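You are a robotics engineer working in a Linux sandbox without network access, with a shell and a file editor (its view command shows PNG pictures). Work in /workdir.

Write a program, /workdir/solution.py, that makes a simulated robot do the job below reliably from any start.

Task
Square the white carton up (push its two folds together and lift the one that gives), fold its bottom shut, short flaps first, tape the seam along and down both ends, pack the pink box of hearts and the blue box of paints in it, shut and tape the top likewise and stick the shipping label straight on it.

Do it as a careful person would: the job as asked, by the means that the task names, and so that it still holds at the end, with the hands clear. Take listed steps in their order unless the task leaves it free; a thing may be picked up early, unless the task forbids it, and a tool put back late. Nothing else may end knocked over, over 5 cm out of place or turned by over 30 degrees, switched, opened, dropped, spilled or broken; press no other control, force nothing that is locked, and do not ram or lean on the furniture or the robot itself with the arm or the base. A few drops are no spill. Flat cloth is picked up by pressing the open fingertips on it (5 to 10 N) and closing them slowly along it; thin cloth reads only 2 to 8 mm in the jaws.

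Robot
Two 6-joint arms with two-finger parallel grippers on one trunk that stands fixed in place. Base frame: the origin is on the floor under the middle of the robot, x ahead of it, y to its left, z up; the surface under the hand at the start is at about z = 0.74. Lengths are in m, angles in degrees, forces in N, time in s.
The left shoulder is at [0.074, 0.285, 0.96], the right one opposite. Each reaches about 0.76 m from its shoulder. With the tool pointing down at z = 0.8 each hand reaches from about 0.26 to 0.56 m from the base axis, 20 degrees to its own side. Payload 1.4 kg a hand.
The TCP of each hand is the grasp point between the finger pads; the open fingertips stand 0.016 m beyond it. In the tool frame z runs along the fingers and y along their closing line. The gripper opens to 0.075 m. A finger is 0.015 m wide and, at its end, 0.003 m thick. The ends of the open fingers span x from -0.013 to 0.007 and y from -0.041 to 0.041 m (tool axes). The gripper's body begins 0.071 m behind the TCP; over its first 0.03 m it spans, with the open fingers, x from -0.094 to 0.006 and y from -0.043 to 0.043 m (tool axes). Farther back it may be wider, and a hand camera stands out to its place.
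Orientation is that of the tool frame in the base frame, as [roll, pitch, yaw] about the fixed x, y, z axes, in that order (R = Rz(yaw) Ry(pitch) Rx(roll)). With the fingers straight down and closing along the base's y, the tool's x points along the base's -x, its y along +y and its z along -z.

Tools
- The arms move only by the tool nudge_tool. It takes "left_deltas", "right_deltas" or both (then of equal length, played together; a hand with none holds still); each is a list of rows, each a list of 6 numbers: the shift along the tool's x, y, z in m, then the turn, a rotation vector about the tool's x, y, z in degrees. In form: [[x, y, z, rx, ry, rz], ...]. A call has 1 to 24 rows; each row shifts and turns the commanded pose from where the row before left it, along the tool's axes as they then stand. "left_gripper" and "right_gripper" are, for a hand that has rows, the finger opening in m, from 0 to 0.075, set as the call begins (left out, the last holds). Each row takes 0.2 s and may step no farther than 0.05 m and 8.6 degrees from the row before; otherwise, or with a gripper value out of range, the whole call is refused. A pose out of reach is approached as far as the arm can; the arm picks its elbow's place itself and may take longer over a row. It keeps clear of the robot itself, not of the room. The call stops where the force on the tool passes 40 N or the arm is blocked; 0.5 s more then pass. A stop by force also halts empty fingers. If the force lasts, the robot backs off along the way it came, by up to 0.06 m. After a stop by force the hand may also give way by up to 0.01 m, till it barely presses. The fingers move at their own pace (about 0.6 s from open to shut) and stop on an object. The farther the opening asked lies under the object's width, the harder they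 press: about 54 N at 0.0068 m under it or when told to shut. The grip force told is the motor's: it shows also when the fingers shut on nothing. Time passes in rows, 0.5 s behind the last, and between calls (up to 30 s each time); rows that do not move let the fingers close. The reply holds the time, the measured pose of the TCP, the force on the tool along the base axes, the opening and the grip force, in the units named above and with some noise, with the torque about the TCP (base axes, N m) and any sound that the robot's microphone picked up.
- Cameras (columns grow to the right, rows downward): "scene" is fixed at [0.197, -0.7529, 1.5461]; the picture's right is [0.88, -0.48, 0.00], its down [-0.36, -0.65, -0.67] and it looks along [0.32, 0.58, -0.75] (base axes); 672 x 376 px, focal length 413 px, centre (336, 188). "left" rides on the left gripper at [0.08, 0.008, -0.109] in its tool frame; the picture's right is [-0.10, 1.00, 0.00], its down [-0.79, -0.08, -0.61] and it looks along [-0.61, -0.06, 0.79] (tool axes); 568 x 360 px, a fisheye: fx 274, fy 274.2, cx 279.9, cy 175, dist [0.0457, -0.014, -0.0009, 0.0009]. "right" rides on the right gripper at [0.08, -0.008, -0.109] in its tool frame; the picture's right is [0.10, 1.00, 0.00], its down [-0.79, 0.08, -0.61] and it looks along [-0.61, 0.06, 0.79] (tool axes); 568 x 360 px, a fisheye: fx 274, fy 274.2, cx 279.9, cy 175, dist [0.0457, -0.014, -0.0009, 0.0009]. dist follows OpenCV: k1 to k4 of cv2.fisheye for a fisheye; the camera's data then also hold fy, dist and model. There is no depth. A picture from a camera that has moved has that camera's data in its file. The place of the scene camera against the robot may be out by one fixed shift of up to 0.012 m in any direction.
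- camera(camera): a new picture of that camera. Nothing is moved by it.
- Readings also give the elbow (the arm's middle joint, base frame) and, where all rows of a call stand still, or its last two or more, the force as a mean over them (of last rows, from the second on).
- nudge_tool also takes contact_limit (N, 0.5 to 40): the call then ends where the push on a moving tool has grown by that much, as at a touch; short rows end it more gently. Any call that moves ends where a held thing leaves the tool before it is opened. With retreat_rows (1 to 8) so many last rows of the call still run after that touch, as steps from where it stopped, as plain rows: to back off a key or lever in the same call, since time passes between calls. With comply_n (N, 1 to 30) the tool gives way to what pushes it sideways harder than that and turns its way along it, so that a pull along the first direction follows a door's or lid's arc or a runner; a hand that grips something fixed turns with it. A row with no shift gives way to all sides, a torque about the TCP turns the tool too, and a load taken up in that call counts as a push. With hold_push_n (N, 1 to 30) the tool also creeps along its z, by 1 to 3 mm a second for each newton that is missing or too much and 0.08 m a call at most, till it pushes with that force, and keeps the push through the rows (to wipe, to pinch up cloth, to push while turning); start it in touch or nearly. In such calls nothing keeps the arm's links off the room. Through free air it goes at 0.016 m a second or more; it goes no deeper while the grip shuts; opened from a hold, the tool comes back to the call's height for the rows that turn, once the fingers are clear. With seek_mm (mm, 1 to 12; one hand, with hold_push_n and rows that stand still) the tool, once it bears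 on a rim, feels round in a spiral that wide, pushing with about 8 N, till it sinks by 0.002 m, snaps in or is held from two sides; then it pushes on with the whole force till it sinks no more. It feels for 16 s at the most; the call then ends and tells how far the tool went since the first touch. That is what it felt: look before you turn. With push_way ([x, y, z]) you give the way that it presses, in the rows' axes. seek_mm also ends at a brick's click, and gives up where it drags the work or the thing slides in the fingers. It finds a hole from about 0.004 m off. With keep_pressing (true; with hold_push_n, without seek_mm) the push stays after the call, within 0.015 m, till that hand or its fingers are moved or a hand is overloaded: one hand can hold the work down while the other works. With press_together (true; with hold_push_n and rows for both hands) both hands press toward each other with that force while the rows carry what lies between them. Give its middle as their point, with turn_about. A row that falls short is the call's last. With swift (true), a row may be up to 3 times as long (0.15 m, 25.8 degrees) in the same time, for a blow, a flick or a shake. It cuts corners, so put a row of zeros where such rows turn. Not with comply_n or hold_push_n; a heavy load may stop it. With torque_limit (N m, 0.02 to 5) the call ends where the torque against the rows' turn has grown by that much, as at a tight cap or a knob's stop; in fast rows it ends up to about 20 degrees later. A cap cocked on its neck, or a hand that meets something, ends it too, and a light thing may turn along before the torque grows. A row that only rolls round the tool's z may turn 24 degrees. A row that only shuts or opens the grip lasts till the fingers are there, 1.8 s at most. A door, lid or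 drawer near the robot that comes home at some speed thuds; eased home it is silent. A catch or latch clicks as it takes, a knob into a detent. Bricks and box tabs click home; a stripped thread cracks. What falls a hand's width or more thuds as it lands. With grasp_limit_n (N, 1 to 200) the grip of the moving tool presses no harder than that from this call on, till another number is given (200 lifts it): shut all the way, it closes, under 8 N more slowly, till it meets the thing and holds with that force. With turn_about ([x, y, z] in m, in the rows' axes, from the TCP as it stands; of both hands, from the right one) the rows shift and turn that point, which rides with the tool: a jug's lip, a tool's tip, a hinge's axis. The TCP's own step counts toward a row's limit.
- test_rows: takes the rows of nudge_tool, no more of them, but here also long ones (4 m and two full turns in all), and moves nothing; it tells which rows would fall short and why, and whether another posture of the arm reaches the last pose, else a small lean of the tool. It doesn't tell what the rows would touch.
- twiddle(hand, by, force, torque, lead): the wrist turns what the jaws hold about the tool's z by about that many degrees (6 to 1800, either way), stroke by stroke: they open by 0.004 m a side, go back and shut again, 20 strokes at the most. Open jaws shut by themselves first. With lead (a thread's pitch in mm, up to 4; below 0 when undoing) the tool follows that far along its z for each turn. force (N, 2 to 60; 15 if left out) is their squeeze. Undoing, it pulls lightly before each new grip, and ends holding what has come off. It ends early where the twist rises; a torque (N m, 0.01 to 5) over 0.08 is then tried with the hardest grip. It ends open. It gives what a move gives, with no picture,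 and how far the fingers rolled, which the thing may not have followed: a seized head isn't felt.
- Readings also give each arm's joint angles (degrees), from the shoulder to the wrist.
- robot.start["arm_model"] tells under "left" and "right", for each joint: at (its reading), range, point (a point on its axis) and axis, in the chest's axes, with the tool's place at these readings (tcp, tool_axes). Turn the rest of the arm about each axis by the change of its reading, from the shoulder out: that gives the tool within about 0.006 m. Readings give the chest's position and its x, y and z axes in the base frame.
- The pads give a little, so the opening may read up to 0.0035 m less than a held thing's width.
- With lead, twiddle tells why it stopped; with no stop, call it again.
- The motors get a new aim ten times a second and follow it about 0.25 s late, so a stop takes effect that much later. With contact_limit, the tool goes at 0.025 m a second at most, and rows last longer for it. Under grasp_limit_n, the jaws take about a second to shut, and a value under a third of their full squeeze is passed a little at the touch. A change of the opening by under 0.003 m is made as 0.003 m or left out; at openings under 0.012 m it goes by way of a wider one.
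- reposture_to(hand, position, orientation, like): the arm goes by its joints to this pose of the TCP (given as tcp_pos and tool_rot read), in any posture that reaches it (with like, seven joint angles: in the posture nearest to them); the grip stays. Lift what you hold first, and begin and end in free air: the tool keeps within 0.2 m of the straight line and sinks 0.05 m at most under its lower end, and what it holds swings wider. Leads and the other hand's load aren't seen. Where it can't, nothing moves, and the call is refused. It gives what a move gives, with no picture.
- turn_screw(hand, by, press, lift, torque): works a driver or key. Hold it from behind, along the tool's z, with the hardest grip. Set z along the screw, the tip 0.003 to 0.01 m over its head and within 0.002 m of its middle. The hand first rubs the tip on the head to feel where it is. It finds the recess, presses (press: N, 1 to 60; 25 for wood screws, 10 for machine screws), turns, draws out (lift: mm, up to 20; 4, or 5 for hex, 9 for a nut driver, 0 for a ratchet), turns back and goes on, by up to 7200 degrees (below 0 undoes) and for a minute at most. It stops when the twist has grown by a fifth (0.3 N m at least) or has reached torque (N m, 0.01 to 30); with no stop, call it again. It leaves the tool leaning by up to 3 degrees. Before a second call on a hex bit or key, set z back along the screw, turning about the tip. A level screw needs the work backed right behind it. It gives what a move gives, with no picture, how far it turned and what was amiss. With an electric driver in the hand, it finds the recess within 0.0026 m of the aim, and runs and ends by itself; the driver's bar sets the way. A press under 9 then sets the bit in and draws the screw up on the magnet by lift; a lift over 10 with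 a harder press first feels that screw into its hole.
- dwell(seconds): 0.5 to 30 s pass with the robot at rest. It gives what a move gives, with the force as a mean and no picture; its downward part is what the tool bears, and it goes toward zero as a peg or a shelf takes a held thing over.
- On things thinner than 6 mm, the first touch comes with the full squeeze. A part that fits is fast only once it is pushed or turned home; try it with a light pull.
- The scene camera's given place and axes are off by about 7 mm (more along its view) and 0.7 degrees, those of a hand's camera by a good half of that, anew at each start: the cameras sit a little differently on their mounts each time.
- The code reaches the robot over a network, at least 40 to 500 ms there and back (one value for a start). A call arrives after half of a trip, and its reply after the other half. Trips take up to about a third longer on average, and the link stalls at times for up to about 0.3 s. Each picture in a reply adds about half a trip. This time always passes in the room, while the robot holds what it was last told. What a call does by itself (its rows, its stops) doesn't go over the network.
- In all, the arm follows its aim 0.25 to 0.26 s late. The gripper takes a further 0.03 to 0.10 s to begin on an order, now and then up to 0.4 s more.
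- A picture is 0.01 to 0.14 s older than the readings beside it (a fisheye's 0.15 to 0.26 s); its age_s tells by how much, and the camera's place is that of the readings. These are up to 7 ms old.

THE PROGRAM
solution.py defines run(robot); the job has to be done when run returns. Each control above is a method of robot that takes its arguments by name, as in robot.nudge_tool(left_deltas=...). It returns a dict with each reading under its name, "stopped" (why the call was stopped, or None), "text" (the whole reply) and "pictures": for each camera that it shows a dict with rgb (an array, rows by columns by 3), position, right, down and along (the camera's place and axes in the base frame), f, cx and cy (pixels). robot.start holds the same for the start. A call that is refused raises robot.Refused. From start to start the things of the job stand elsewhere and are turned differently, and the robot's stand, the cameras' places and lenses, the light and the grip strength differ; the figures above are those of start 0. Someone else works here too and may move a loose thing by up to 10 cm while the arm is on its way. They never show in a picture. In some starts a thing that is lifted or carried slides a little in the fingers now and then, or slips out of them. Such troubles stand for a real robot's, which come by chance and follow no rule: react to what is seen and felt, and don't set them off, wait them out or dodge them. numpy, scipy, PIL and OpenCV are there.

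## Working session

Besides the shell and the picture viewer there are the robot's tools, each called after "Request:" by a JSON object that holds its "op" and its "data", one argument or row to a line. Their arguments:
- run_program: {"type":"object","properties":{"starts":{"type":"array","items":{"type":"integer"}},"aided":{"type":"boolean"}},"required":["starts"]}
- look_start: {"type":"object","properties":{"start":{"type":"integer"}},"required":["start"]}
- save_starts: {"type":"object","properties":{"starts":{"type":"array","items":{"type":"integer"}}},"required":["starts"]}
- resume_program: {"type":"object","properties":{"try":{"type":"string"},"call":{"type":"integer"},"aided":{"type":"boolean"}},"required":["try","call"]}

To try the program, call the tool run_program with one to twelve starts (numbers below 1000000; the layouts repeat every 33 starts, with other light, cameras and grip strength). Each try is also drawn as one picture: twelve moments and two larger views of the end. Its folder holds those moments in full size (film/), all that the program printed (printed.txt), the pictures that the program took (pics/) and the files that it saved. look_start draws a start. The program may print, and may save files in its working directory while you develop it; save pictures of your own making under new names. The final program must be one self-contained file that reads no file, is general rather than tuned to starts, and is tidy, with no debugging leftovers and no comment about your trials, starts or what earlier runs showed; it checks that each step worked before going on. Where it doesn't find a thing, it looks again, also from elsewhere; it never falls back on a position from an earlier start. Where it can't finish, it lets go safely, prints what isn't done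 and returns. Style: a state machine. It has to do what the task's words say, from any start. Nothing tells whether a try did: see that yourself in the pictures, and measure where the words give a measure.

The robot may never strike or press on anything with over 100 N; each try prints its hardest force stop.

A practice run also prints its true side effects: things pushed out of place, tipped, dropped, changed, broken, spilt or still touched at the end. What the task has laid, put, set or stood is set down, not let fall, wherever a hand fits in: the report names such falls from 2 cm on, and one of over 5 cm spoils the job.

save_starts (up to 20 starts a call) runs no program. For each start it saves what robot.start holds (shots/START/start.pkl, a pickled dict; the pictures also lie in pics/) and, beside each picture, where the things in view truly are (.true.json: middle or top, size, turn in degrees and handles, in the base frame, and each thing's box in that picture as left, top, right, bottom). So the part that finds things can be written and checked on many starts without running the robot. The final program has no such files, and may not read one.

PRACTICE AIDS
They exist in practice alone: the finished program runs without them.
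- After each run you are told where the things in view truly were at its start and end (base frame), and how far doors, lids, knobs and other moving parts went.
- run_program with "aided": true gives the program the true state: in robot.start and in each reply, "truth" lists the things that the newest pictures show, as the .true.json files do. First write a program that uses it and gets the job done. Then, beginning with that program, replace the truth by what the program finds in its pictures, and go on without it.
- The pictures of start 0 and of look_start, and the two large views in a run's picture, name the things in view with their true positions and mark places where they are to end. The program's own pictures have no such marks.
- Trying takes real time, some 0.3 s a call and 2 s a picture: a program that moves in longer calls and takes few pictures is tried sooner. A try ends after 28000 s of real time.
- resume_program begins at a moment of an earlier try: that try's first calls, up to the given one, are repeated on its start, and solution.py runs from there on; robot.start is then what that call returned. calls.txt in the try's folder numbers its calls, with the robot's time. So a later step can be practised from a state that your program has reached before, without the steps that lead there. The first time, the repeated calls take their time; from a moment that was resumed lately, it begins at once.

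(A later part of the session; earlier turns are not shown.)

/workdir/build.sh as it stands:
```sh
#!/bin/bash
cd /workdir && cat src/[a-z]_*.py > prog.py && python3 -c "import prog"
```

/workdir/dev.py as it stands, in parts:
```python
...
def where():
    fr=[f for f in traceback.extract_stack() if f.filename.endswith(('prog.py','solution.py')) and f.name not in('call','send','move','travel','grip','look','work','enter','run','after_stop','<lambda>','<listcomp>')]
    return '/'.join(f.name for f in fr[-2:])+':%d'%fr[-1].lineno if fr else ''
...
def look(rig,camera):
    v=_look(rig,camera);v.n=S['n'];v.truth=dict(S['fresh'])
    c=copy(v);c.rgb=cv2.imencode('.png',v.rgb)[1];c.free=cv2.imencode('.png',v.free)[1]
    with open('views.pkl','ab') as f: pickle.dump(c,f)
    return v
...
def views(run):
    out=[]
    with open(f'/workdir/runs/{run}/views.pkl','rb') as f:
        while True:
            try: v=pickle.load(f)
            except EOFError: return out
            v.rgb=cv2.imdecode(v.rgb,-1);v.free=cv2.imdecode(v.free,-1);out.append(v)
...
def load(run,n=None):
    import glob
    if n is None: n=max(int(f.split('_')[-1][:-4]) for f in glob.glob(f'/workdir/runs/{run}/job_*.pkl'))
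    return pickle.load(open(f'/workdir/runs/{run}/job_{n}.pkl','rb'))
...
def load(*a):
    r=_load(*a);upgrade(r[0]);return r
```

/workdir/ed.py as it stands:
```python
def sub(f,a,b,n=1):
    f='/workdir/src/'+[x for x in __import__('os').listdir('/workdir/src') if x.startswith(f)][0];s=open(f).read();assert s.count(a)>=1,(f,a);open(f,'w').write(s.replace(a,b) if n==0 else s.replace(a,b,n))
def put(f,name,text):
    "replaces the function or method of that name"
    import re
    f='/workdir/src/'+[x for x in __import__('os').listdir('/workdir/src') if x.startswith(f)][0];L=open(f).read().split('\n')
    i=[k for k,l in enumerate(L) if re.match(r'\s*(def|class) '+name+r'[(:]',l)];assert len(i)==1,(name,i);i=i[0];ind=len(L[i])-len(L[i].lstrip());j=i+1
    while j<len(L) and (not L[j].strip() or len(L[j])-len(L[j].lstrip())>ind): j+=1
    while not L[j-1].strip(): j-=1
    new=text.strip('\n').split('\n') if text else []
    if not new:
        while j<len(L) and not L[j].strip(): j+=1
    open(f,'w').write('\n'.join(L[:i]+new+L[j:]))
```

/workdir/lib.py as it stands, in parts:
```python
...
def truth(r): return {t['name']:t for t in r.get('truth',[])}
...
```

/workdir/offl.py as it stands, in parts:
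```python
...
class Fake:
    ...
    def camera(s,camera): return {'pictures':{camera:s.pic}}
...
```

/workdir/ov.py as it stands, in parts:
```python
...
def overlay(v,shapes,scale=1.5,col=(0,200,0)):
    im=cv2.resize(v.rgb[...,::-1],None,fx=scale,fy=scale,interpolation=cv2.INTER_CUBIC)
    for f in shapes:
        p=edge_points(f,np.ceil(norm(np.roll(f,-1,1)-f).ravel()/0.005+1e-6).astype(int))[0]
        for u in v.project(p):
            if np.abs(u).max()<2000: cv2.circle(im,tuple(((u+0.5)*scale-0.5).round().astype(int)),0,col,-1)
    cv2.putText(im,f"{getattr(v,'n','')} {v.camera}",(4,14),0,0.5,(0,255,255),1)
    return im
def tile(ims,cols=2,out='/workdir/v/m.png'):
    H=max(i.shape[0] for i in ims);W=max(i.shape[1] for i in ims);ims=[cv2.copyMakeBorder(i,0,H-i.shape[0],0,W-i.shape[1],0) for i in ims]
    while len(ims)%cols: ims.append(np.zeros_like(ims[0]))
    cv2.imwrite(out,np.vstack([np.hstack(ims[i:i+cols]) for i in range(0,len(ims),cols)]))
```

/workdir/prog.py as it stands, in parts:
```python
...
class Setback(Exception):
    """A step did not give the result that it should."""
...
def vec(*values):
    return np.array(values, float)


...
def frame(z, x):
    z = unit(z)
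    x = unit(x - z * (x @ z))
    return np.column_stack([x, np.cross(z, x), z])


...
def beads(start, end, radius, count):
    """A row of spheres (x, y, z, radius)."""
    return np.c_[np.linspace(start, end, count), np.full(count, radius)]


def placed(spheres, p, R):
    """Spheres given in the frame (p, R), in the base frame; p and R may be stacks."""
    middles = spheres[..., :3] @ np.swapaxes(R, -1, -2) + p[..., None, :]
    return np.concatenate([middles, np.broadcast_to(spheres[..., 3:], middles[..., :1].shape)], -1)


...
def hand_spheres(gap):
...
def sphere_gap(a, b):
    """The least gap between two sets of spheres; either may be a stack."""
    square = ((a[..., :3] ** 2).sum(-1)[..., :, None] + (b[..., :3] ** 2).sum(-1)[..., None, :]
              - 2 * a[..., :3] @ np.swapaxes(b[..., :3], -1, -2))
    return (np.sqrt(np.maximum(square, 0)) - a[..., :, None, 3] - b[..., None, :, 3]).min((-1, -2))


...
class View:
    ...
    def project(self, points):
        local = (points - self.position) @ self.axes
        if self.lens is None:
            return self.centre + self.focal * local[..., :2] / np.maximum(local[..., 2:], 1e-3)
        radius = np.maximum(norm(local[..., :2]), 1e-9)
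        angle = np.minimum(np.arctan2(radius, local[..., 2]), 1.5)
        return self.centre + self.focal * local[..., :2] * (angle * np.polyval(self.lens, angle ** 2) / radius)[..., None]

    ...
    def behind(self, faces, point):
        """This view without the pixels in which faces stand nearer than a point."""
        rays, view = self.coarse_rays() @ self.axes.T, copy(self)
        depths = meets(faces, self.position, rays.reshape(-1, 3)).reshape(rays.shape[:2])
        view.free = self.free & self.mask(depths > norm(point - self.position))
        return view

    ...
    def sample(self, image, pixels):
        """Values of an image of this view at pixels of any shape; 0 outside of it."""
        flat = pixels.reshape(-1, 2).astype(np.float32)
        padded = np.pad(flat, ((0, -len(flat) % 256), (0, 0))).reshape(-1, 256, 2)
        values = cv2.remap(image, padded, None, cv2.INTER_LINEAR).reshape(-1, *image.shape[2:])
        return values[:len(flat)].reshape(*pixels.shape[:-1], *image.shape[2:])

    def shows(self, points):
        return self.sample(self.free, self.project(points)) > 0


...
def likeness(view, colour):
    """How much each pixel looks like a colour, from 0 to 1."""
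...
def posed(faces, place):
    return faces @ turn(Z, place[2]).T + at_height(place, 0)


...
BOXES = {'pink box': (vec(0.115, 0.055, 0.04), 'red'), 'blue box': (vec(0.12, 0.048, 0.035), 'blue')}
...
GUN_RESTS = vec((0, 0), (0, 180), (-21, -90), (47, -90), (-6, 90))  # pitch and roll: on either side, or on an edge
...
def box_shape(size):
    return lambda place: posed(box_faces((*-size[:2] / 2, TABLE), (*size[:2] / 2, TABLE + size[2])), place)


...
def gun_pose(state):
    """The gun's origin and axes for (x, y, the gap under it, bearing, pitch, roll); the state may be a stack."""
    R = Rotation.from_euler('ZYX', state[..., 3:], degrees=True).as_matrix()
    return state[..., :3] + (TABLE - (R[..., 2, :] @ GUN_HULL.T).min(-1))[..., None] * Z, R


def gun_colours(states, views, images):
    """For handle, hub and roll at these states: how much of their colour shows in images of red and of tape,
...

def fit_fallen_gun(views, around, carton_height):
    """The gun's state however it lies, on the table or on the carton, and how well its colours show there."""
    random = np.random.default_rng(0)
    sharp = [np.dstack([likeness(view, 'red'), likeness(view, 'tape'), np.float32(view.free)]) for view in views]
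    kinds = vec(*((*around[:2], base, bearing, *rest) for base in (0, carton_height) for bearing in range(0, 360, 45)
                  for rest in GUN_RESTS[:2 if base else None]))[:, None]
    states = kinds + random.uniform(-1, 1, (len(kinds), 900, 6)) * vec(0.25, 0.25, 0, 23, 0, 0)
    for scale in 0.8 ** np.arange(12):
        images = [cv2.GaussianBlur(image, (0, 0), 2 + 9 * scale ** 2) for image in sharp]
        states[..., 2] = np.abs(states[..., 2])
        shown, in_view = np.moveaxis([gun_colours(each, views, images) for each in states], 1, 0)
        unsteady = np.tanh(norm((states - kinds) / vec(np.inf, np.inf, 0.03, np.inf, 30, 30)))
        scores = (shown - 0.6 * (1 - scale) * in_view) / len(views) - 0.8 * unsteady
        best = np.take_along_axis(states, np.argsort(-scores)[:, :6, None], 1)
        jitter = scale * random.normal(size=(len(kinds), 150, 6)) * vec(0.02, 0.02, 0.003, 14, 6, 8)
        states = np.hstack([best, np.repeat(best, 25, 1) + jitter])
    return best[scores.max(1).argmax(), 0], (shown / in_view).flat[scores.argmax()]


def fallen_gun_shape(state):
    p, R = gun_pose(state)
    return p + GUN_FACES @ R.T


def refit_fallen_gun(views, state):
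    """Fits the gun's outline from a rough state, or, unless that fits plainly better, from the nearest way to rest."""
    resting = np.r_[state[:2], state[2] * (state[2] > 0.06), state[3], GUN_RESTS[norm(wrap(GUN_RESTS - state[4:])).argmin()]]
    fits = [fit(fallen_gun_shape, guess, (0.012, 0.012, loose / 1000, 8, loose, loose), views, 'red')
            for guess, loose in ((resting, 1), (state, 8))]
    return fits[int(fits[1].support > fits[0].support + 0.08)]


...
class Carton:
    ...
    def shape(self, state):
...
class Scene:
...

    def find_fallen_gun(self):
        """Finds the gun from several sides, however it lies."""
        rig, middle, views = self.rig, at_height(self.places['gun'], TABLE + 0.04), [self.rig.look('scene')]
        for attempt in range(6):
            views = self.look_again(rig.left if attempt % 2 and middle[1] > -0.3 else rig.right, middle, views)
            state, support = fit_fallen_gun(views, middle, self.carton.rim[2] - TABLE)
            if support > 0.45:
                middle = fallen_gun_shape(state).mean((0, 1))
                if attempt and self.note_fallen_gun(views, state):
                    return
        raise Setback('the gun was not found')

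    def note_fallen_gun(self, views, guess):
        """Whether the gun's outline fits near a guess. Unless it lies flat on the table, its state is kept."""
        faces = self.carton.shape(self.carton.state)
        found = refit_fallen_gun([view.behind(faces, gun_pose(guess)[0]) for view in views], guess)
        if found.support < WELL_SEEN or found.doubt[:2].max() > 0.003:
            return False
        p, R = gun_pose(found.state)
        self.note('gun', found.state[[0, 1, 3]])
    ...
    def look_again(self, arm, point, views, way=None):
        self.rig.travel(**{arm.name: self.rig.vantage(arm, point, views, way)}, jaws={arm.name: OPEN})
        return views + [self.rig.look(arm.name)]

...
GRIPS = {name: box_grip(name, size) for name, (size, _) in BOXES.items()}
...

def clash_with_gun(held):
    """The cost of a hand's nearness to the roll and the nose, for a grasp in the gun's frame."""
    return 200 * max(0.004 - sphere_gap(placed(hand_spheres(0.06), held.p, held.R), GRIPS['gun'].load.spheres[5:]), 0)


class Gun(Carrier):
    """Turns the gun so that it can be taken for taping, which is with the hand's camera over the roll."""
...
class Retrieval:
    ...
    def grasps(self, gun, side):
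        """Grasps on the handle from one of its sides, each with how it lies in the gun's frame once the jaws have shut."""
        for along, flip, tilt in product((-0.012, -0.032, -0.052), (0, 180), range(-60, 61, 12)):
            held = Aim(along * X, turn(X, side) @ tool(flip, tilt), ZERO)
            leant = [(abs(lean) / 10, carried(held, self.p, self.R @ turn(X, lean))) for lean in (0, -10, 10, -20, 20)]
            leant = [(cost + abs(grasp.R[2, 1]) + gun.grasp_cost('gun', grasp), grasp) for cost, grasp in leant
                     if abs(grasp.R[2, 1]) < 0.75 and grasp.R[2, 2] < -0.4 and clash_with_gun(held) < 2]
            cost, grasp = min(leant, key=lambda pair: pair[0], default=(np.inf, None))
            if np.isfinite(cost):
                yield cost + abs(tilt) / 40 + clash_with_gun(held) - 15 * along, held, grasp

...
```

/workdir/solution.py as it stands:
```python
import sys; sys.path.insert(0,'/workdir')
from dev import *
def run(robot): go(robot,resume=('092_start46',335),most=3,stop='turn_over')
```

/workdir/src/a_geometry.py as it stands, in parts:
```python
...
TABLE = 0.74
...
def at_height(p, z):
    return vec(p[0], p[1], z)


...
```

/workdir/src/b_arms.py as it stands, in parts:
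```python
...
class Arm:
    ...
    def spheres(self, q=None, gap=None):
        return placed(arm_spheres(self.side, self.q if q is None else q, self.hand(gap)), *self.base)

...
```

```bash
cd /workdir && ./lg 335 440 | grep -v "fit card" | sed 's/BW=90 Bb=90 Fb=90 Lb=90//; s/ Rb=90//' | cut -c1-200
```

```text
== #335 0s recover
#336 draw_back:579 l e[0 -1 0] 0d F[0 0 0] R0 g24 r e[0 0 1] 0d F[0 0 0] R1 g24  |375 -168 861 y-83 t90
#338 647s recover:2808 l e[-3 -2 -1] 1d F[0 0 0] R3 g24 r e[-2 -1 -3] 1d F[0 0 2] R2 g24  |375 -168 861 y-83 t90
#340 look_again:1530 l e[-5 -2 -2] 1d F[0 1 0] R5 g75  |375 -168 861 y-83 t90
#342 look_again:1530 r e[-1 0 -2] 0d F[0 0 1] R4 g75  |375 -168 861 y-83 t90
#345 look_again:1530 r e[-1 0 -2] 0d F[0 0 1] R1 g75  |375 -168 861 y-83 t90
#347 look_again:1530 l e[0 0 1] 0d F[0 0 0] R2 g75  |375 -168 861 y-83 t90
   fit red srl s0.51 [476,364,0,93,-6,90] +- [0.6,0.7,0.0,0.6]
   fit red srl s0.54 [481,365,0,93,-3,79] +- [0.7,0.7,0.0,0.8]
#350 look_again:1530 r e[0 16 28] 5d F[2 0 -3] R5 g74 Bb=90 Fb=90 Lb=90 |375 -168 861 y-83 t90
   fit red srlr s0.39 [479,290,0,272,-3,179] +- [0.6,0.8,0.0,0.6]
   fit red srlr s0.44 [478,291,0,270,-1,185] +- [0.6,0.7,0.0,0.6]
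#352 look_again:1530 l e[-2 0 1] 0d F[0 0 -1] R4 g75 Bb=90 Fb=90 |375 -168 861 y-83 t90
   fit red srlrl s0.51 [477,364,0,91,-4,180] +- [0.5,0.6,0.0,0.5]
   fit red srlrl s0.55 [476,365,0,92,-2,176] +- [0.5,0.7,0.0,0.4]
#354 look_again:1530 r e[-1 -1 -10] 1d F[-2 -3 3] R4 g75 Bb=90 Fb=90 |375 -168 861 y-83 t90
   fit red srlrlr s0.36 [479,290,0,272,-2,179] +- [0.4,0.7,0.0,0.4]
   fit red srlrlr s0.41 [477,303,0,271,0,185] +- [0.4,0.7,0.0,0.4]
#356 look_again:1530 l e[-2 0 -1] 0d F[0 0 0] R2 g75 Bb=90 Fb=90 |375 -168 861 y-83 t90
   fit red srlrlr s0.38 [478,290,0,272,-3,179] +- [0.4,0.5,0.0,0.4]
   fit red srlrlr s0.40 [478,291,0,271,-1,190] +- [0.4,0.5,0.0,0.4]
!! SETBACK Setback the gun was not found [('recover',2809),('take_stock',1466),('find_fallen_gun',1481)]
== #357 688s recover
#358 draw_back:579 l e[0 0 0] 0d F[0 0 0] R1 g75 r e[0 0 -1] 0d F[0 0 0] R1 g75 Bb=90 Fb=90 |375 -168 861 y-83 t90
#360 703s recover:2808 r e[-1 2 -1] 0d F[0 0 0] R4 g75 Bb=90 Fb=90 |375 -168 861 y-83 t90
#361 705s recover:2808 l e[-1 1 -1] 0d F[0 0 0] R4 g75 Bb=90 Fb=90 |375 -168 861 y-83 t90
#363 look_again:1530 l e[-2 0 1] 0d F[0 0 0] R4 g75 Bb=90 Fb=90 |375 -168 861 y-83 t90
#365 look_again:1530 r e[1 0 2] 1d F[0 0 1] R3 g75  |375 -168 861 y-83 t90
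#369 look_again:1530 r e[-1 -2 -4] 1d F[0 0 0] R3 g75  |375 -168 861 y-83 t90
#371 look_again:1530 l e[-2 1 -2] 0d F[1 -1 -1] R3 g75  |375 -168 861 y-83 t90
   fit red srl s0.47 [470,302,0,-92,-5,90] +- [1.1,1.0,0.0,0.9]
   fit red srl s0.49 [467,302,0,-94,-6,109] +- [1.1,1.0,0.0,0.9]
#373 look_again:1530 r e[1 -3 -1] 0d F[-1 0 0] R5 g75  |375 -168 861 y-83 t90
   fit red srlr s0.29 [484,264,0,-87,-7,90] +- [0.7,3.6,0.0,0.7]
   fit red srlr s0.30 [488,288,0,-88,2,73] +- [0.6,0.9,0.0,0.8]
#375 look_again:1530 l e[-1 1 -1] 1d F[1 0 0] R4 g75  |375 -168 861 y-83 t90
   fit red srlrl s0.34 [480,366,0,91,-6,90] +- [0.6,0.5,0.0,0.6]
   fit red srlrl s0.35 [480,366,0,92,-6,91] +- [0.5,0.5,0.0,0.6]
#377 look_again:1530 r e[7 2 14] 3d F[-1 0 -1] R5 g75  |375 -168 861 y-83 t90
   fit red srlrlr s0.31 [471,364,0,98,-6,90] +- [0.7,0.7,0.0,0.6]
   fit red srlrlr s0.30 [469,364,0,100,-7,88] +- [0.6,0.7,0.0,0.5]
#379 look_again:1530 l e[-2 0 -1] 0d F[0 0 -1] R3 g75  |375 -168 861 y-83 t90
   fit red srlrlr s0.36 [478,291,0,272,-2,179] +- [0.4,0.6,0.0,0.4]
   fit red srlrlr s0.40 [478,291,0,272,1,177] +- [0.4,0.6,0.0,0.4]
!! SETBACK Setback the gun was not found [('recover',2809),('take_stock',1466),('find_fallen_gun',1481)]
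== #380 754s recover
#381 draw_back:579 l e[0 0 0] 0d F[0 0 0] R1 g75 r e[0 1 1] 0d F[0 0 0] R1 g75 Bb=90 Fb=90 Lb=90 |375 -168 861 y-83 t90
#383 766s recover:2808 r e[2 0 1] 1d F[0 0 0] R3 g75 Bb=90 Fb=90 Lb=90 |375 -168 861 y-83 t90
#384 768s recover:2808 l e[-2 1 -1] 0d F[0 0 0] R3 g75 Bb=90 Fb=90 Lb=90 |375 -168 861 y-83 t90
#387 look_again:1530 l e[0 1 -3] 1d F[0 0 1] R2 g75 Bb=90 Fb=90 Lb=90 |375 -168 861 y-83 t90
#389 look_again:1530 r e[-1 2 -1] 1d F[-2 -3 2] R2 g75  |375 -168 861 y-83 t90
#392 look_again:1530 r e[-2 3 -2] 1d F[0 -2 1] R5 g75  |375 -168 861 y-83 t90
#394 look_again:1530 l e[-1 -1 1] 0d F[0 0 0] R5 g75  |375 -168 861 y-83 t90
   fit red srl s0.75 [606,-60,0,130,-22,-89] +- [0.4,0.6,0.0,0.3]
   fit red srl s0.85 [606,-62,0,131,-24,-93] +- [0.5,0.8,0.0,0.6]
== #395 788s fetch_gun
#396 carry_out:1916 l e[-4 1 0] 0d F[1 0 -2] R3 g75  |375 -168 861 y-83 t90
#398 hover:1694 r e[0 -2 0] 1d F[0 0 0] R4 g60  |366 -176 861 y-80 t90
   fit red sr s0.63 [605,-62,0,130,-21,-90] +- [0.8,1.2,0.0,1.2]
   fit red sr s0.63 [605,-63,0,130,-22,-90] +- [0.8,1.4,0.0,1.7]
#401 go:1672 r e[0 1 1] 0d F[0 0 0] R5 g60 BW=90 Bb=90 Lb=90 |366 -176 861 y-80 t90
#402 go:1672 r e[4 0 3] 1d F[0 0 -1] R7 g60 BW=90 Bb=90 Lb=90 |366 -176 861 y-80 t90
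#403 go:1672 r e[1 0 2] 0d F[0 0 -1] R4 g60 BW=90 Bb=90 Lb=90 |366 -176 861 y-80 t90
#404 seize:1701 r e[1 0 2] 0d F[0 0 -1] R3 g40 BW=90 Bb=90 Lb=90 |366 -176 861 y-80 t90
!! SETBACK Setback the gun is not in the jaws [('fetch_gun',2709),('carry_out',1925),('seize',1704)]
== #404 810s recover
#405 draw_back:579 l e[0 0 0] 0d F[0 0 0] R1 g75 r e[-1 -1 0] 0d F[0 0 0] R1 g64 BW=90 Bb=90 Lb=90 |366 -176 861 y-80 t90
#406 step_clear:596 r e[0 0 2] 0d F[0 0 -1] R3 g64  |366 -176 861 y-80 t90
#407 step_clear:596 r e[3 -1 -2] 1d F[0 0 2] R2 g64  |366 -176 861 y-80 t90
#409 822s recover:2808 r e[1 3 0] 0d F[0 0 0] R3 g64  |366 -176 861 y-80 t90
#410 825s recover:2808 l e[-3 0 -1] 1d F[0 0 0] R3 g75  |366 -176 861 y-80 t90
#412 look_again:1530 l e[-1 2 -2] 0d F[0 -1 0] R3 g75  |366 -176 861 y-80 t90
#414 look_again:1530 r e[-2 1 2] 1d F[1 0 -2] R2 g75  |366 -176 861 y-80 t90
#417 look_again:1530 r e[-1 -1 -4] 1d F[0 0 1] R4 g75  |366 -176 861 y-80 t90
#419 look_again:1530 l e[-2 0 -2] 1d F[1 0 0] R3 g75  |366 -176 861 y-80 t90
   fit red srl s0.42 [466,363,0,97,-6,90] +- [1.3,1.4,0.0,1.1]
   fit red srl s0.44 [466,373,0,102,-10,94] +- [2.0,1.4,0.0,1.7]
#422 look_again:1530 r e[-3 0 0] 0d F[1 0 -1] R7 g75  |366 -176 861 y-80 t90
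   fit red srlr s0.45 [485,612,0,241,-2,0] +- [0.9,2.6,0.0,0.6]
   fit red srlr s0.56 [473,654,0,247,-11,3] +- [1.3,5.5,0.0,0.7]
#425 look_again:1530 l e[0 2 0] 0d F[0 -1 0] R4 g75  |366 -176 861 y-80 t90
   fit red srlrl s0.44 [522,1017,0,235,-20,-90] +- [1.0,2.9,0.0,0.5]
   fit red srlrl s0.47 [523,1001,0,227,-12,-90] +- [1.2,5.0,0.0,0.6]
#427 look_again:1530 r e[0 1 2] 0d F[0 0 0] R2 g75 Bb=90 Fb=90 Lb=90 |366 -176 861 y-80 t90
   fit red srlrlr s0.48 [511,1015,0,240,-19,-90] +- [0.8,2.9,0.0,0.4]
   fit red srlrlr s0.53 [510,1009,0,239,-14,-93] +- [0.8,3.6,0.0,0.4]
#429 look_again:1530 l e[-2 3 3] 1d F[0 0 0] R3 g75 Bb=90 Fb=90 Lb=90 |366 -176 861 y-80 t90
   fit red srlrlr s0.49 [489,1013,0,253,-1,0] +- [0.5,1.2,0.0,0.4]
   fit red srlrlr s0.52 [500,1041,0,239,-6,3] +- [0.7,1.2,0.0,0.4]
!! SETBACK Setback the gun was not found [('recover',2809),('take_stock',1466),('find_fallen_gun',1481)]
```

View /workdir/runs/100_start46/film.png

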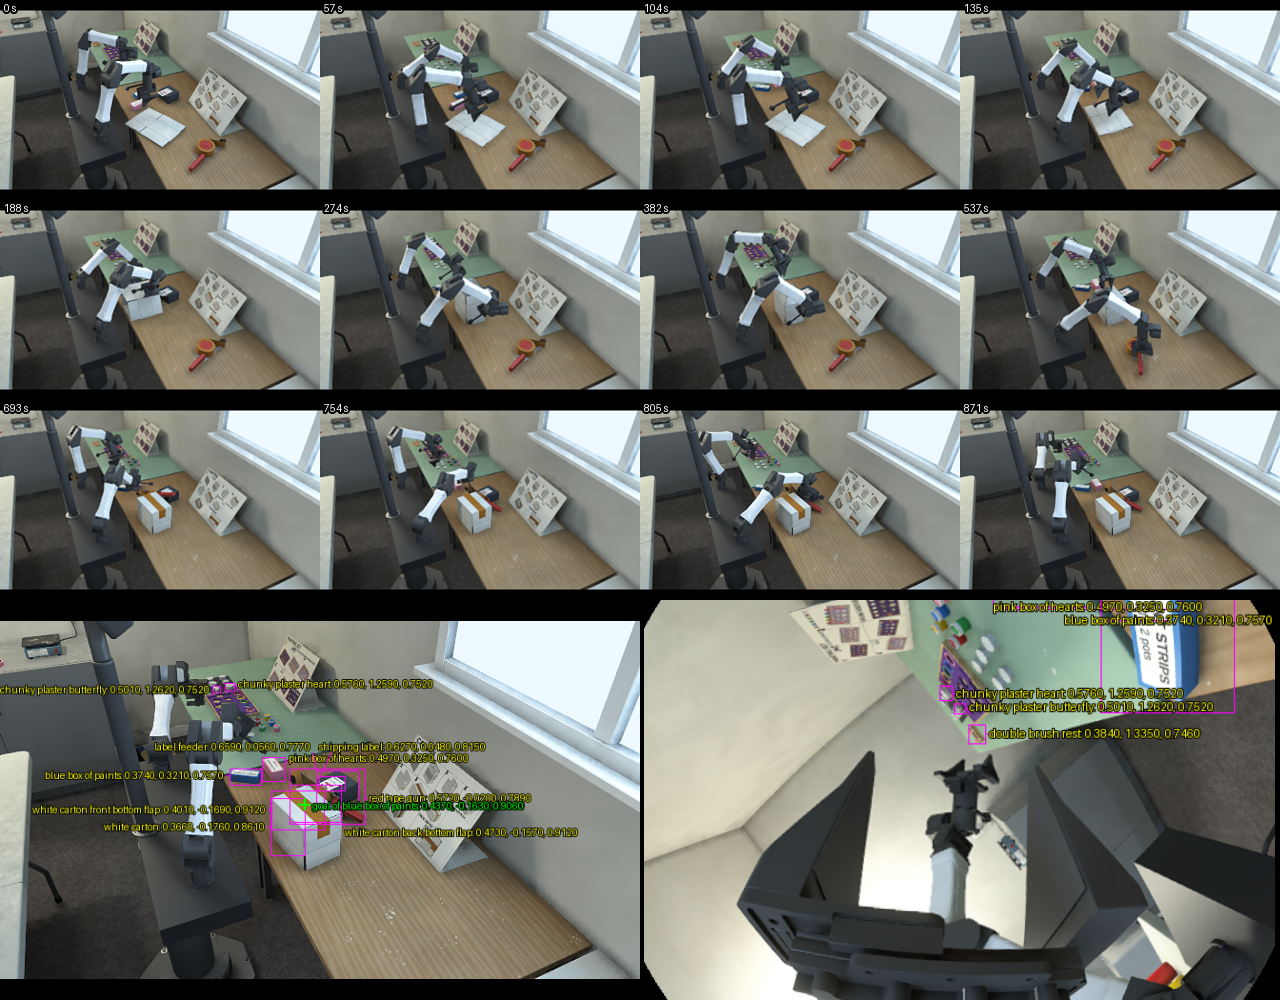

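```bash
cd /workdir && cat ov.py | head -40; cat > x2.py <<'EOF'
from dev import *
from ov import *
V=[v for v in views('100_start46') if 392<=v.n<=401]
print([(v.n,v.camera) for v in V])
s=vec(0.605,-0.062,0,130,-21,-90)
print([v.truth.get('red tape gun') for v in V][-1])
ims=[]
for v in V:
    im=cv2.resize(v.rgb,None,fx=2,fy=2)
    for f in fallen_gun_shape(s): cv2.polylines(im,[np.int32(v.project(f)*2)],True,(0,255,0),1)
    c=np.int32(v.project(gun_pose(s)[0]+0.03*gun_pose(s)[1][:,0])*2);im=cv2.copyMakeBorder(im,400,400,400,400,0)[c[1]+400-220:c[1]+400+220,c[0]+400-260:c[0]+400+260]
    ims.append(im)
cv2.imwrite('v/a.png',np.vstack([np.hstack(ims[:2]),np.hstack(ims[2:4])])[...,::-1])
EOF
python3 x2.py
```

```text
from dev import *
def ortho(V,z,step=0.002):
    g=table_grid(z,step);tot=np.zeros(g.shape,np.float32);w=np.zeros(g.shape[:2],np.float32)
    for v in V:
        px=v.project(g);s=v.sample(v.free,px)*np.float32(unit(v.position-g)[...,2]**2);tot+=s[...,None]*v.sample(v.rgb,px);w+=s
    return (tot/np.maximum(w,1e-3)[...,None])[...,::-1].astype(np.uint8)
def up(im): return np.ascontiguousarray(np.swapaxes(im,0,1)[::-1,::-1])
def like(V,c,z,step=0.002): return cv2.cvtColor((fused(V,c,table_grid(z,step))[0]*255).astype(np.uint8),cv2.COLOR_GRAY2BGR)
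def overlay(v,shapes,scale=1.5,col=(0,200,0)):
    im=cv2.resize(v.rgb[...,::-1],None,fx=scale,fy=scale,interpolation=cv2.INTER_CUBIC)
    for f in shapes:
        p=edge_points(f,np.ceil(norm(np.roll(f,-1,1)-f).ravel()/0.005+1e-6).astype(int))[0]
        for u in v.project(p):
            if np.abs(u).max()<2000: cv2.circle(im,tuple(((u+0.5)*scale-0.5).round().astype(int)),0,col,-1)
    cv2.putText(im,f"{getattr(v,'n','')} {v.camera}",(4,14),0,0.5,(0,255,255),1)
    return im
def tile(ims,cols=2,out='/workdir/v/m.png'):
    H=max(i.shape[0] for i in ims);W=max(i.shape[1] for i in ims);ims=[cv2.copyMakeBorder(i,0,H-i.shape[0],0,W-i.shape[1],0) for i in ims]
    while len(ims)%cols: ims.append(np.zeros_like(ims[0]))
    cv2.imwrite(out,np.vstack([np.hstack(ims[i:i+cols]) for i in range(0,len(ims),cols)]))
[(393, 'right'), (395, 'left'), (399, 'scene'), (400, 'right')]
{'name': 'red tape gun', 'centre': [0.573, -0.023, 0.789], 'size': [0.307, 0.125, 0.058], 'yaw': 130.0, 'tilt': 90, 'foot_top_z': [0.676, 0.903], 'handles': [[0.633, -0.094, 0.772]]}
```

View /workdir/v/a.png

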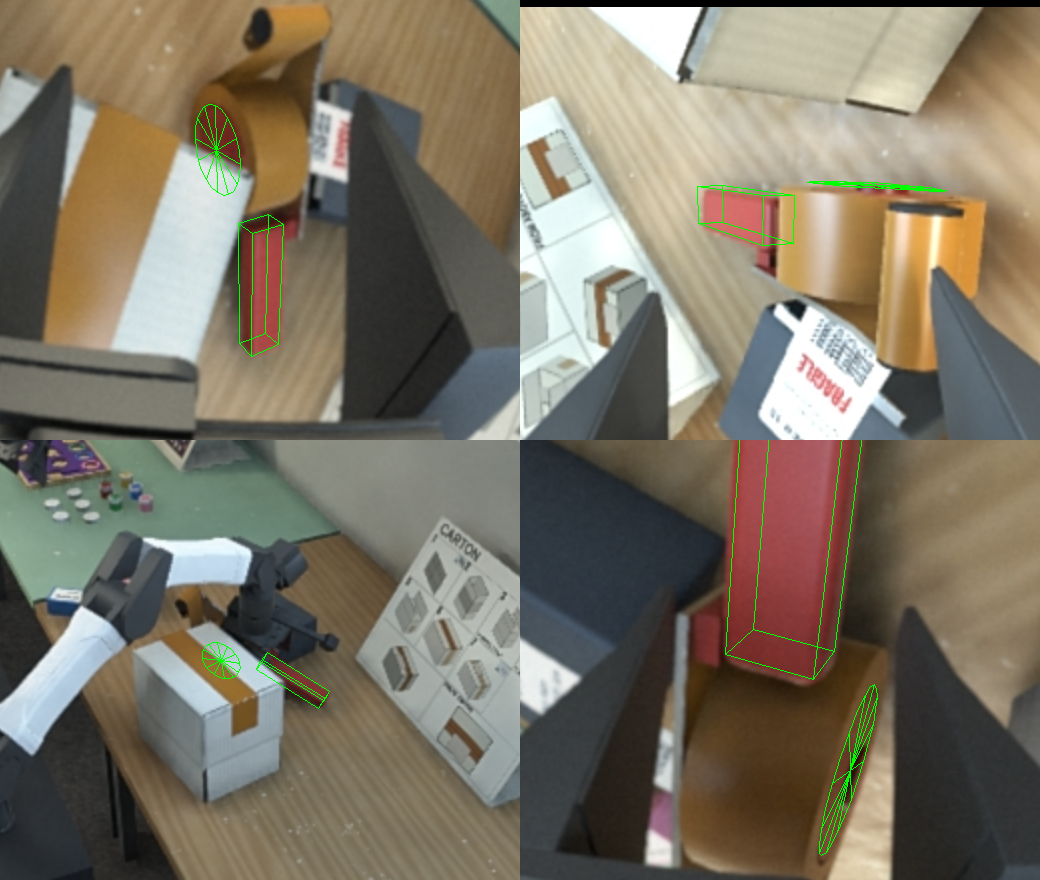

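```bash
cd /workdir && cat > x2.py <<'EOF'
from dev import *
from ov import *
j=load('092_start46',64)[0];pl=j.scene.places['gun']
V=[v for v in views('092_start46') if v.n<30 and v.camera=='right' and v.shows(at_height(pl,TABLE)[None])[0]]
g=np.stack([*np.meshgrid(np.arange(-0.12,0.24,0.001),np.arange(0.1,-0.1,-0.001)),np.full((200,360),TABLE+0.003)],-1)
ims=[]
for v in V[:6]:
    im=np.ascontiguousarray(v.sample(v.rgb,v.project(posed(g,pl)))[...,::-1])
    for x in range(20,360,50): cv2.line(im,(x,0),(x,200),(0,255,0) if x==120 else (255,255,255),1) if x in(70,120,170) else None
    cv2.line(im,(0,100),(360,100),(0,255,0),1);ims.append(im)
tile(ims,3,'v/a.png')
EOF
python3 x2.py; grep -n "def hand_spheres" -A16 src/a_geometry.py; grep -n "class Block" -A32 src/a_geometry.py
```

```text
214:def hand_spheres(gap):
215-    parts = [beads((-0.044, 0, -0.11), (-0.044, 0, -0.17), 0.036, 3),
216-             beads((-0.004, -0.036, -0.074), (-0.004, 0.036, -0.074), 0.015, 4),
217-             beads((0.01, 0, -0.125), (0.07, 0, -0.12), 0.008, 4), [(0.087, 0, -0.118, 0.024)]]
218-    for sign in (1, -1):
219-        y = sign * gap / 2
220-        parts += [beads((0, y + sign * 0.002, 0.010), (0, y + sign * 0.005, -0.026), 0.008, 5),
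221-                  beads((-0.001, y + sign * 0.008, -0.041), (-0.001, y + sign * 0.012, -0.057), 0.013, 2),
222-                  beads((-0.012, y + sign * 0.003, -0.002), (-0.065, y + sign * 0.008, -0.06), 0.008, 7),
223-                  beads((-0.016, y + sign * 0.007, -0.03), (-0.03, y + sign * 0.01, -0.056), 0.013, 3),
224-                  beads((-0.016, sign * 0.026, -0.09), (-0.076, sign * 0.026, -0.086), 0.021, 3)]
225-    return np.vstack(parts)
226-
227-
228-def arm_spheres(side, q, hand):
229-    """Spheres that cover an arm, with those of the hand given in the tool frame."""
230-    points, axes, p, R = linkage(side, q)
96:class Block:
97-    """An upright box: its middle, its size and the bearing of its first side."""
98-    middle: np.ndarray
99-    size: np.ndarray
100-    bearing: float = 0.0
101-
102-    def distance(self, points):
103-        local = np.abs((points - self.middle) @ turn(Z, self.bearing)) - self.size / 2
104-        return norm(np.maximum(local, 0)) + np.minimum(local.max(-1), 0)
105-
106-    def corners(self):
107-        signs = np.array(list(product((-0.5, 0.5), repeat=3)))
108-        return self.middle + (signs * self.size) @ turn(Z, self.bearing).T
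109-
110-
111-def bounding(points, bearing):
112-    local = points.reshape(-1, 3) @ turn(Z, bearing)
113-    return Block(turn(Z, bearing) @ (local.min(0) + local.max(0)) / 2, np.ptp(local, axis=0), bearing)
114-
115-
116-def cheapest(plans, failure):
117-    """The plan with the least cost, which is its first item, without that cost."""
118-    best = min(plans, key=lambda plan: plan[0], default=[np.inf])
119-    if not np.isfinite(best[0]):
120-        raise OutOfReach(failure)
121-    return best[1:]
122-
123-
124-def refine(cost, start, low, high, random):
125-    """The values between two bounds that cost least, sought by ever narrower random trials, and their cost."""
126-    best, spread = start, (high - low) / 6
127-    for _ in range(14):
128-        trials = np.vstack([best, np.clip(best + spread * random.normal(size=(40, len(start))), low, high)])
```

View /workdir/v/a.png

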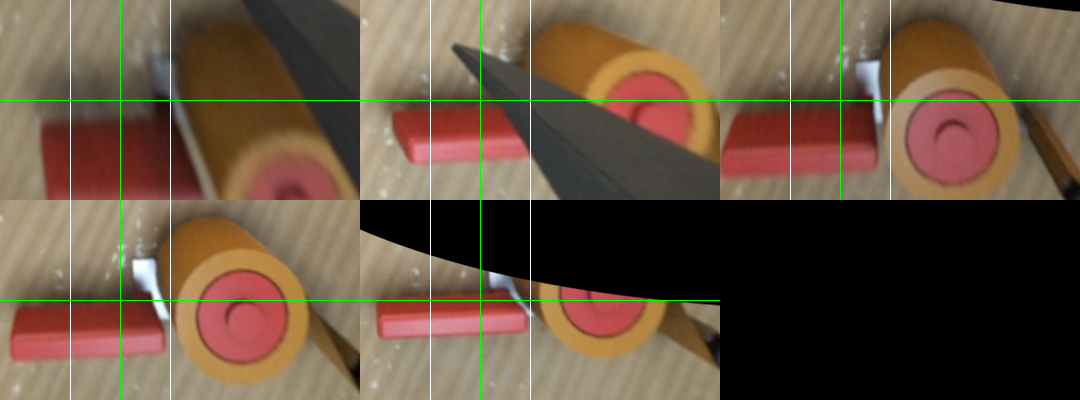

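```bash
cd /workdir && cat > x1.py <<'EOF'
from ed import *
put('h','clash_with_gun','''
def clash_with_gun(held):
    """The cost of a hand's nearness to the roll, the nose and the side plate, for a grasp in the gun's frame."""
    parts = np.vstack([GRIPS['gun'].load.spheres[5:], beads((0.026, -0.03, -0.024), (0.026, 0.03, -0.024), 0.016, 5)])
    return 200 * max(0.006 - sphere_gap(placed(hand_spheres(0.05), held.p, held.R), parts), 0)
''')
sub('h',"and clash_with_gun(held) < 2]","and clash_with_gun(held) < 1]")
sub('e','''def fit_fallen_gun(views, around, carton_height):''','''def fit_fallen_gun(views, rim):''')
sub('e','''    """The gun's state however it lies, on the table or on the carton, and how well its colours show there."""''','''    """The gun's state however it lies, on the table or on a carton's rim, and how well its colours show there."""''')
sub('e','''    kinds = vec(*((*around[:2], base, bearing, *rest) for base in (0, carton_height) for bearing in range(0, 360, 45)
                  for rest in GUN_RESTS[:2 if base else None]))[:, None]
    states = kinds + random.uniform(-1, 1, (len(kinds), 900, 6)) * vec(0.25, 0.25, 0, 23, 0, 0)
''','''    bases = [(0.46, -0.42, 0), (0.46, 0.14, 0), rim - TABLE * Z]
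    kinds = vec(*((*base, bearing, *rest) for base in bases for bearing in range(0, 360, 45)
                  for rest in GUN_RESTS[:2 if base[2] else None]))[:, None]
    reach = np.where(kinds[..., 2:3] > 0, 0.14, 0.3)
    states = kinds + random.uniform(-1, 1, (len(kinds), 1200, 6)) * (reach * vec(1, 1, 0, 0, 0, 0) + vec(0, 0, 0, 23, 0, 0))
''')
put('g','find_fallen_gun','''
    def find_fallen_gun(self):
        """Finds the gun from several sides, however it lies: near where it was last, or where red shows."""
        rig, views = self.rig, [self.rig.look('scene')]
        last = middle = at_height(self.places['gun'], TABLE + 0.04)
        for attempt in range(7):
            arm = rig.left if attempt % 2 and middle[1] > -0.3 else rig.right
            views = self.look_again(arm, last if attempt % 3 == 0 else middle, views)
            state, support = fit_fallen_gun([self.without_boxes(view) for view in views], self.carton.rim)
            middle = fallen_gun_shape(state).mean((0, 1)) if support > 0.4 else last
            if attempt and self.note_fallen_gun(views, state):
                return
        raise Setback('the gun was not found')

    def without_boxes(self, view):
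        for name in set(BOXES) & set(self.rig.obstacles):
            view = view.behind(box_shape(BOXES[name][0] + 0.012)(self.places[name]), view.position + 9 * Z)
        return view
''')
EOF
python3 x1.py && ./build.sh && cat > t26.py <<'EOF'
from dev import *
import time,sys
def test(run,a,b,k,n=None):
    V=[v for v in views(run) if a<v.n<=b];t=[v.truth['red tape gun'] for v in V if 'red tape gun' in v.truth][-1];g=vec(*t['centre'])
    sc=load(run,n)[0].scene;c=sc.carton
    def err(s):
        p,R=gun_pose(s);return s[2:].round(3),'c',((p+R@vec(0.057,0.016,0)-g)*1e3).round(),'h',((p-0.037*R[:,0]-t['handles'][0])*1e3).round()
    for i in range(2,min(len(V),k)+1):
        t0=time.time();W=V[:i];s,sup=fit_fallen_gun([sc.without_boxes(v) for v in W],c.rim)
        print(run,''.join(v.camera[0]+'+-'['red tape gun' not in v.truth] for v in W),round(sup,2),*err(s),t['yaw'],t['tilt'],'%.0fs'%(time.time()-t0),end=' ')
        f=refit_fallen_gun([v.behind(c.shape(c.state),gun_pose(s)[0]) for v in W],s);print('refit',round(f.support,2),*err(f.state),(f.doubt[:2]*1e3).round(1))
if __name__=='__main__':
  test('100_start46',343,357,6,357);test('100_start46',367,380,5,380);test('100_start46',415,430,5,404);test('089_start5',351,999,4)
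EOF
python3 t26.py
```

```text
100_start46 s+r+ 0.54 [   0.      97.341  -12.41  -119.305] c [-48.  11. -15.] h [-94. -20. -71.] 129.0 90 1s refit 0.74 [  0.    109.675 -20.867 -90.254] c [-26.  18. -24.] h [-45.  -7. -91.] [4.6 2.5]
100_start46 s+r+l+ 0.0 [ 0.175 53.85  20.802  0.276] c [-138.   -4.  180.] h [-228.  -20.  165.] 129.0 90 2s refit 0.77 [ 0.176 51.087 24.469 -0.018] c [-141.   -3.  189.] h [-233.  -16.  179.] [ 8.6 11.2]
100_start46 s+r+l+r+ 0.03 [ 0.177 65.645 17.013  0.7  ] c [-139.  -17.  174.] h [-213.  -42.  153.] 129.0 90 3s refit 0.7 [ 0.177 60.5   18.832 -0.212] c [-134.  -20.  177.] h [-215.  -41.  159.] [ 7.9 11.2]
100_start46 s+r+l+r+l+ 0.08 [ 0.176 67.45  15.987  2.685] c [-144.  -18.  172.] h [-215.  -44.  148.] 129.0 90 3s refit 0.16 [ 0.176 66.207  0.092  0.126] c [-149.   -6.  130.] h [-223.  -35.   81.] [3.2 4.8]
100_start46 s+r+l+r+l+r+ 0.0 [  0.173 219.578   1.237 179.574] c [-140.   22.  129.] h [-109.  134.   82.] 129.0 90 4s refit 0.05 [  0.174 213.941   0.409 179.909] c [-147.   35.  127.] h [-111.  138.   78.] [4.  8.9]
100_start46 r+l+ 0.88 [  0.001 213.298 -11.238  77.264] c [-62.   1.   9.] h [-50. 126. -10.] 130.0 90 2s refit 0.29 [  0.    208.513  -6.157  90.02 ] c [-64.   9.  -7.] h [-44. 126. -18.] [5.1 2.8]
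100_start46 r+l+r+ 0.74 [  0.001 217.555 -20.366 -90.181] c [-102.  -18.    0.] h [-88. 112.  -3.] 130.0 90 2s refit 0.5 [ -0.    211.614 -21.363 -90.126] c [-108.  -13.    1.] h [-89. 109.  -3.] [3.9 3.1]
100_start46 r+l+r+l+ 0.76 [  0.001  79.361  -1.032 180.214] c [-44. -90. -23.] h [-137. -106.  -10.] 130.0 90 3s refit 0.0 [ -0.     79.366  -0.004 180.004] c [-44. -90. -24.] h [-137. -106.   -9.] [12. 12.]
100_start46 r+l+r+l+r+ 0.71 [  0.     81.084  -0.189 179.817] c [-34. -88. -24.] h [-124. -105.   -9.] 130.0 90 3s refit 0.0 [  0.     81.079  -0.003 179.999] c [-34. -88. -24.] h [-124. -105.   -9.] [12. 12.]
100_start46 s+r+ 0.63 [  0.007 209.153 -40.923 -47.959] c [  -3. -159.   65.] h [ -6. -45.  29.] 135.0 90 1s refit 0.5 [  0.005 206.798 -42.143 -53.624] c [ -13. -161.   65.] h [-15. -51.  28.] [2.7 4.3]
100_start46 s+r+l- 0.44 [  0.002 -38.444  10.748 171.679] c [-135.   75.   14.] h [-265.  211.   46.] 135.0 90 2s refit 0.14 [  0.005 -39.188  15.464 169.709] c [-122.   78.   30.] h [-250.  214.   69.] [ 6.1 11.8]
100_start46 s+r+l-r+ 0.24 [  0.003  12.156  52.351 -94.081] c [-165.  -62.   48.] h [-276.   -4.  150.] 135.0 90 2s refit 0.0 [ -0.     12.127  46.996 -90.   ] c [-160.  -60.   33.] h [-278.   -5.  129.] [12. 12.]
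100_start46 s+r+l-r+l+ 0.38 [  0.172 278.255  -0.626 179.778] c [ -47. -338.  150.] h [-112. -176.  166.] 135.0 90 3s refit 0.37 [  0.166 279.705  -8.14  198.22 ] c [ -43. -345.  159.] h [-111. -184.  168.] [4.2 7.3]Traceback (most recent call last):
  File "/workdir/t26.py", line 13, in <module>
    test('100_start46',343,357,6,357);test('100_start46',367,380,5,380);test('100_start46',415,430,5,404);test('089_start5',351,999,4)
                                                                                                          ~~~~^^^^^^^^^^^^^^^^^^^^^^^^
  File "/workdir/t26.py", line 5, in test
    sc=load(run,n)[0].scene;c=sc.carton
       ~~~~^^^^^^^
  File "/workdir/dev.py", line 126, in load
    r=_load(*a);upgrade(r[0]);return r
                ~~~~~~~^^^^^^
  File "/workdir/dev.py", line 121, in upgrade
    if isinstance(job.scene.fallen_gun,tuple): job.scene.fallen_gun=None;job.scene.forget('gun')
                  ^^^^^^^^^^^^^^^^^^^^
AttributeError: 'Scene' object has no attribute 'fallen_gun'
```

```bash
cd /workdir && sed -i "s/if isinstance(job.scene.fallen_gun,tuple)/if isinstance(job.scene.__dict__.setdefault('fallen_gun',None),tuple)/" dev.py && cat > x2.py <<'EOF'
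from dev import *
from ov import *
V=[v for v in views('100_start46') if 343<v.n<=353 or 367<v.n<=374]
s=vec(0.605,-0.062,0,130,-21,-90);sc=load('100_start46',357)[0].scene
ims=[]
for v in V[:9]:
    v=sc.without_boxes(v);im=np.dstack([likeness(v,'red'),likeness(v,'tape'),np.float32(v.free)])
    print(v.n,v.camera,np.round(gun_colours(s[None],[v],[im]),1).ravel())
    v.rgb=np.uint8(v.rgb*(0.5+0.5*v.free[...,None]));ims.append(overlay(v,[fallen_gun_shape(s)],0.75))
tile(ims,3,'v/a.png')
EOF
python3 x2.py
```

```text
344 scene [ 1.  20.9]
346 right [ 4.1 17.9]
348 left [ 2.1 14.9]
351 right [0. 1.]
353 left [0.  8.9]
370 right [3.9 6.8]
372 left [0. 1.]
374 right [1.3 2.4]
```

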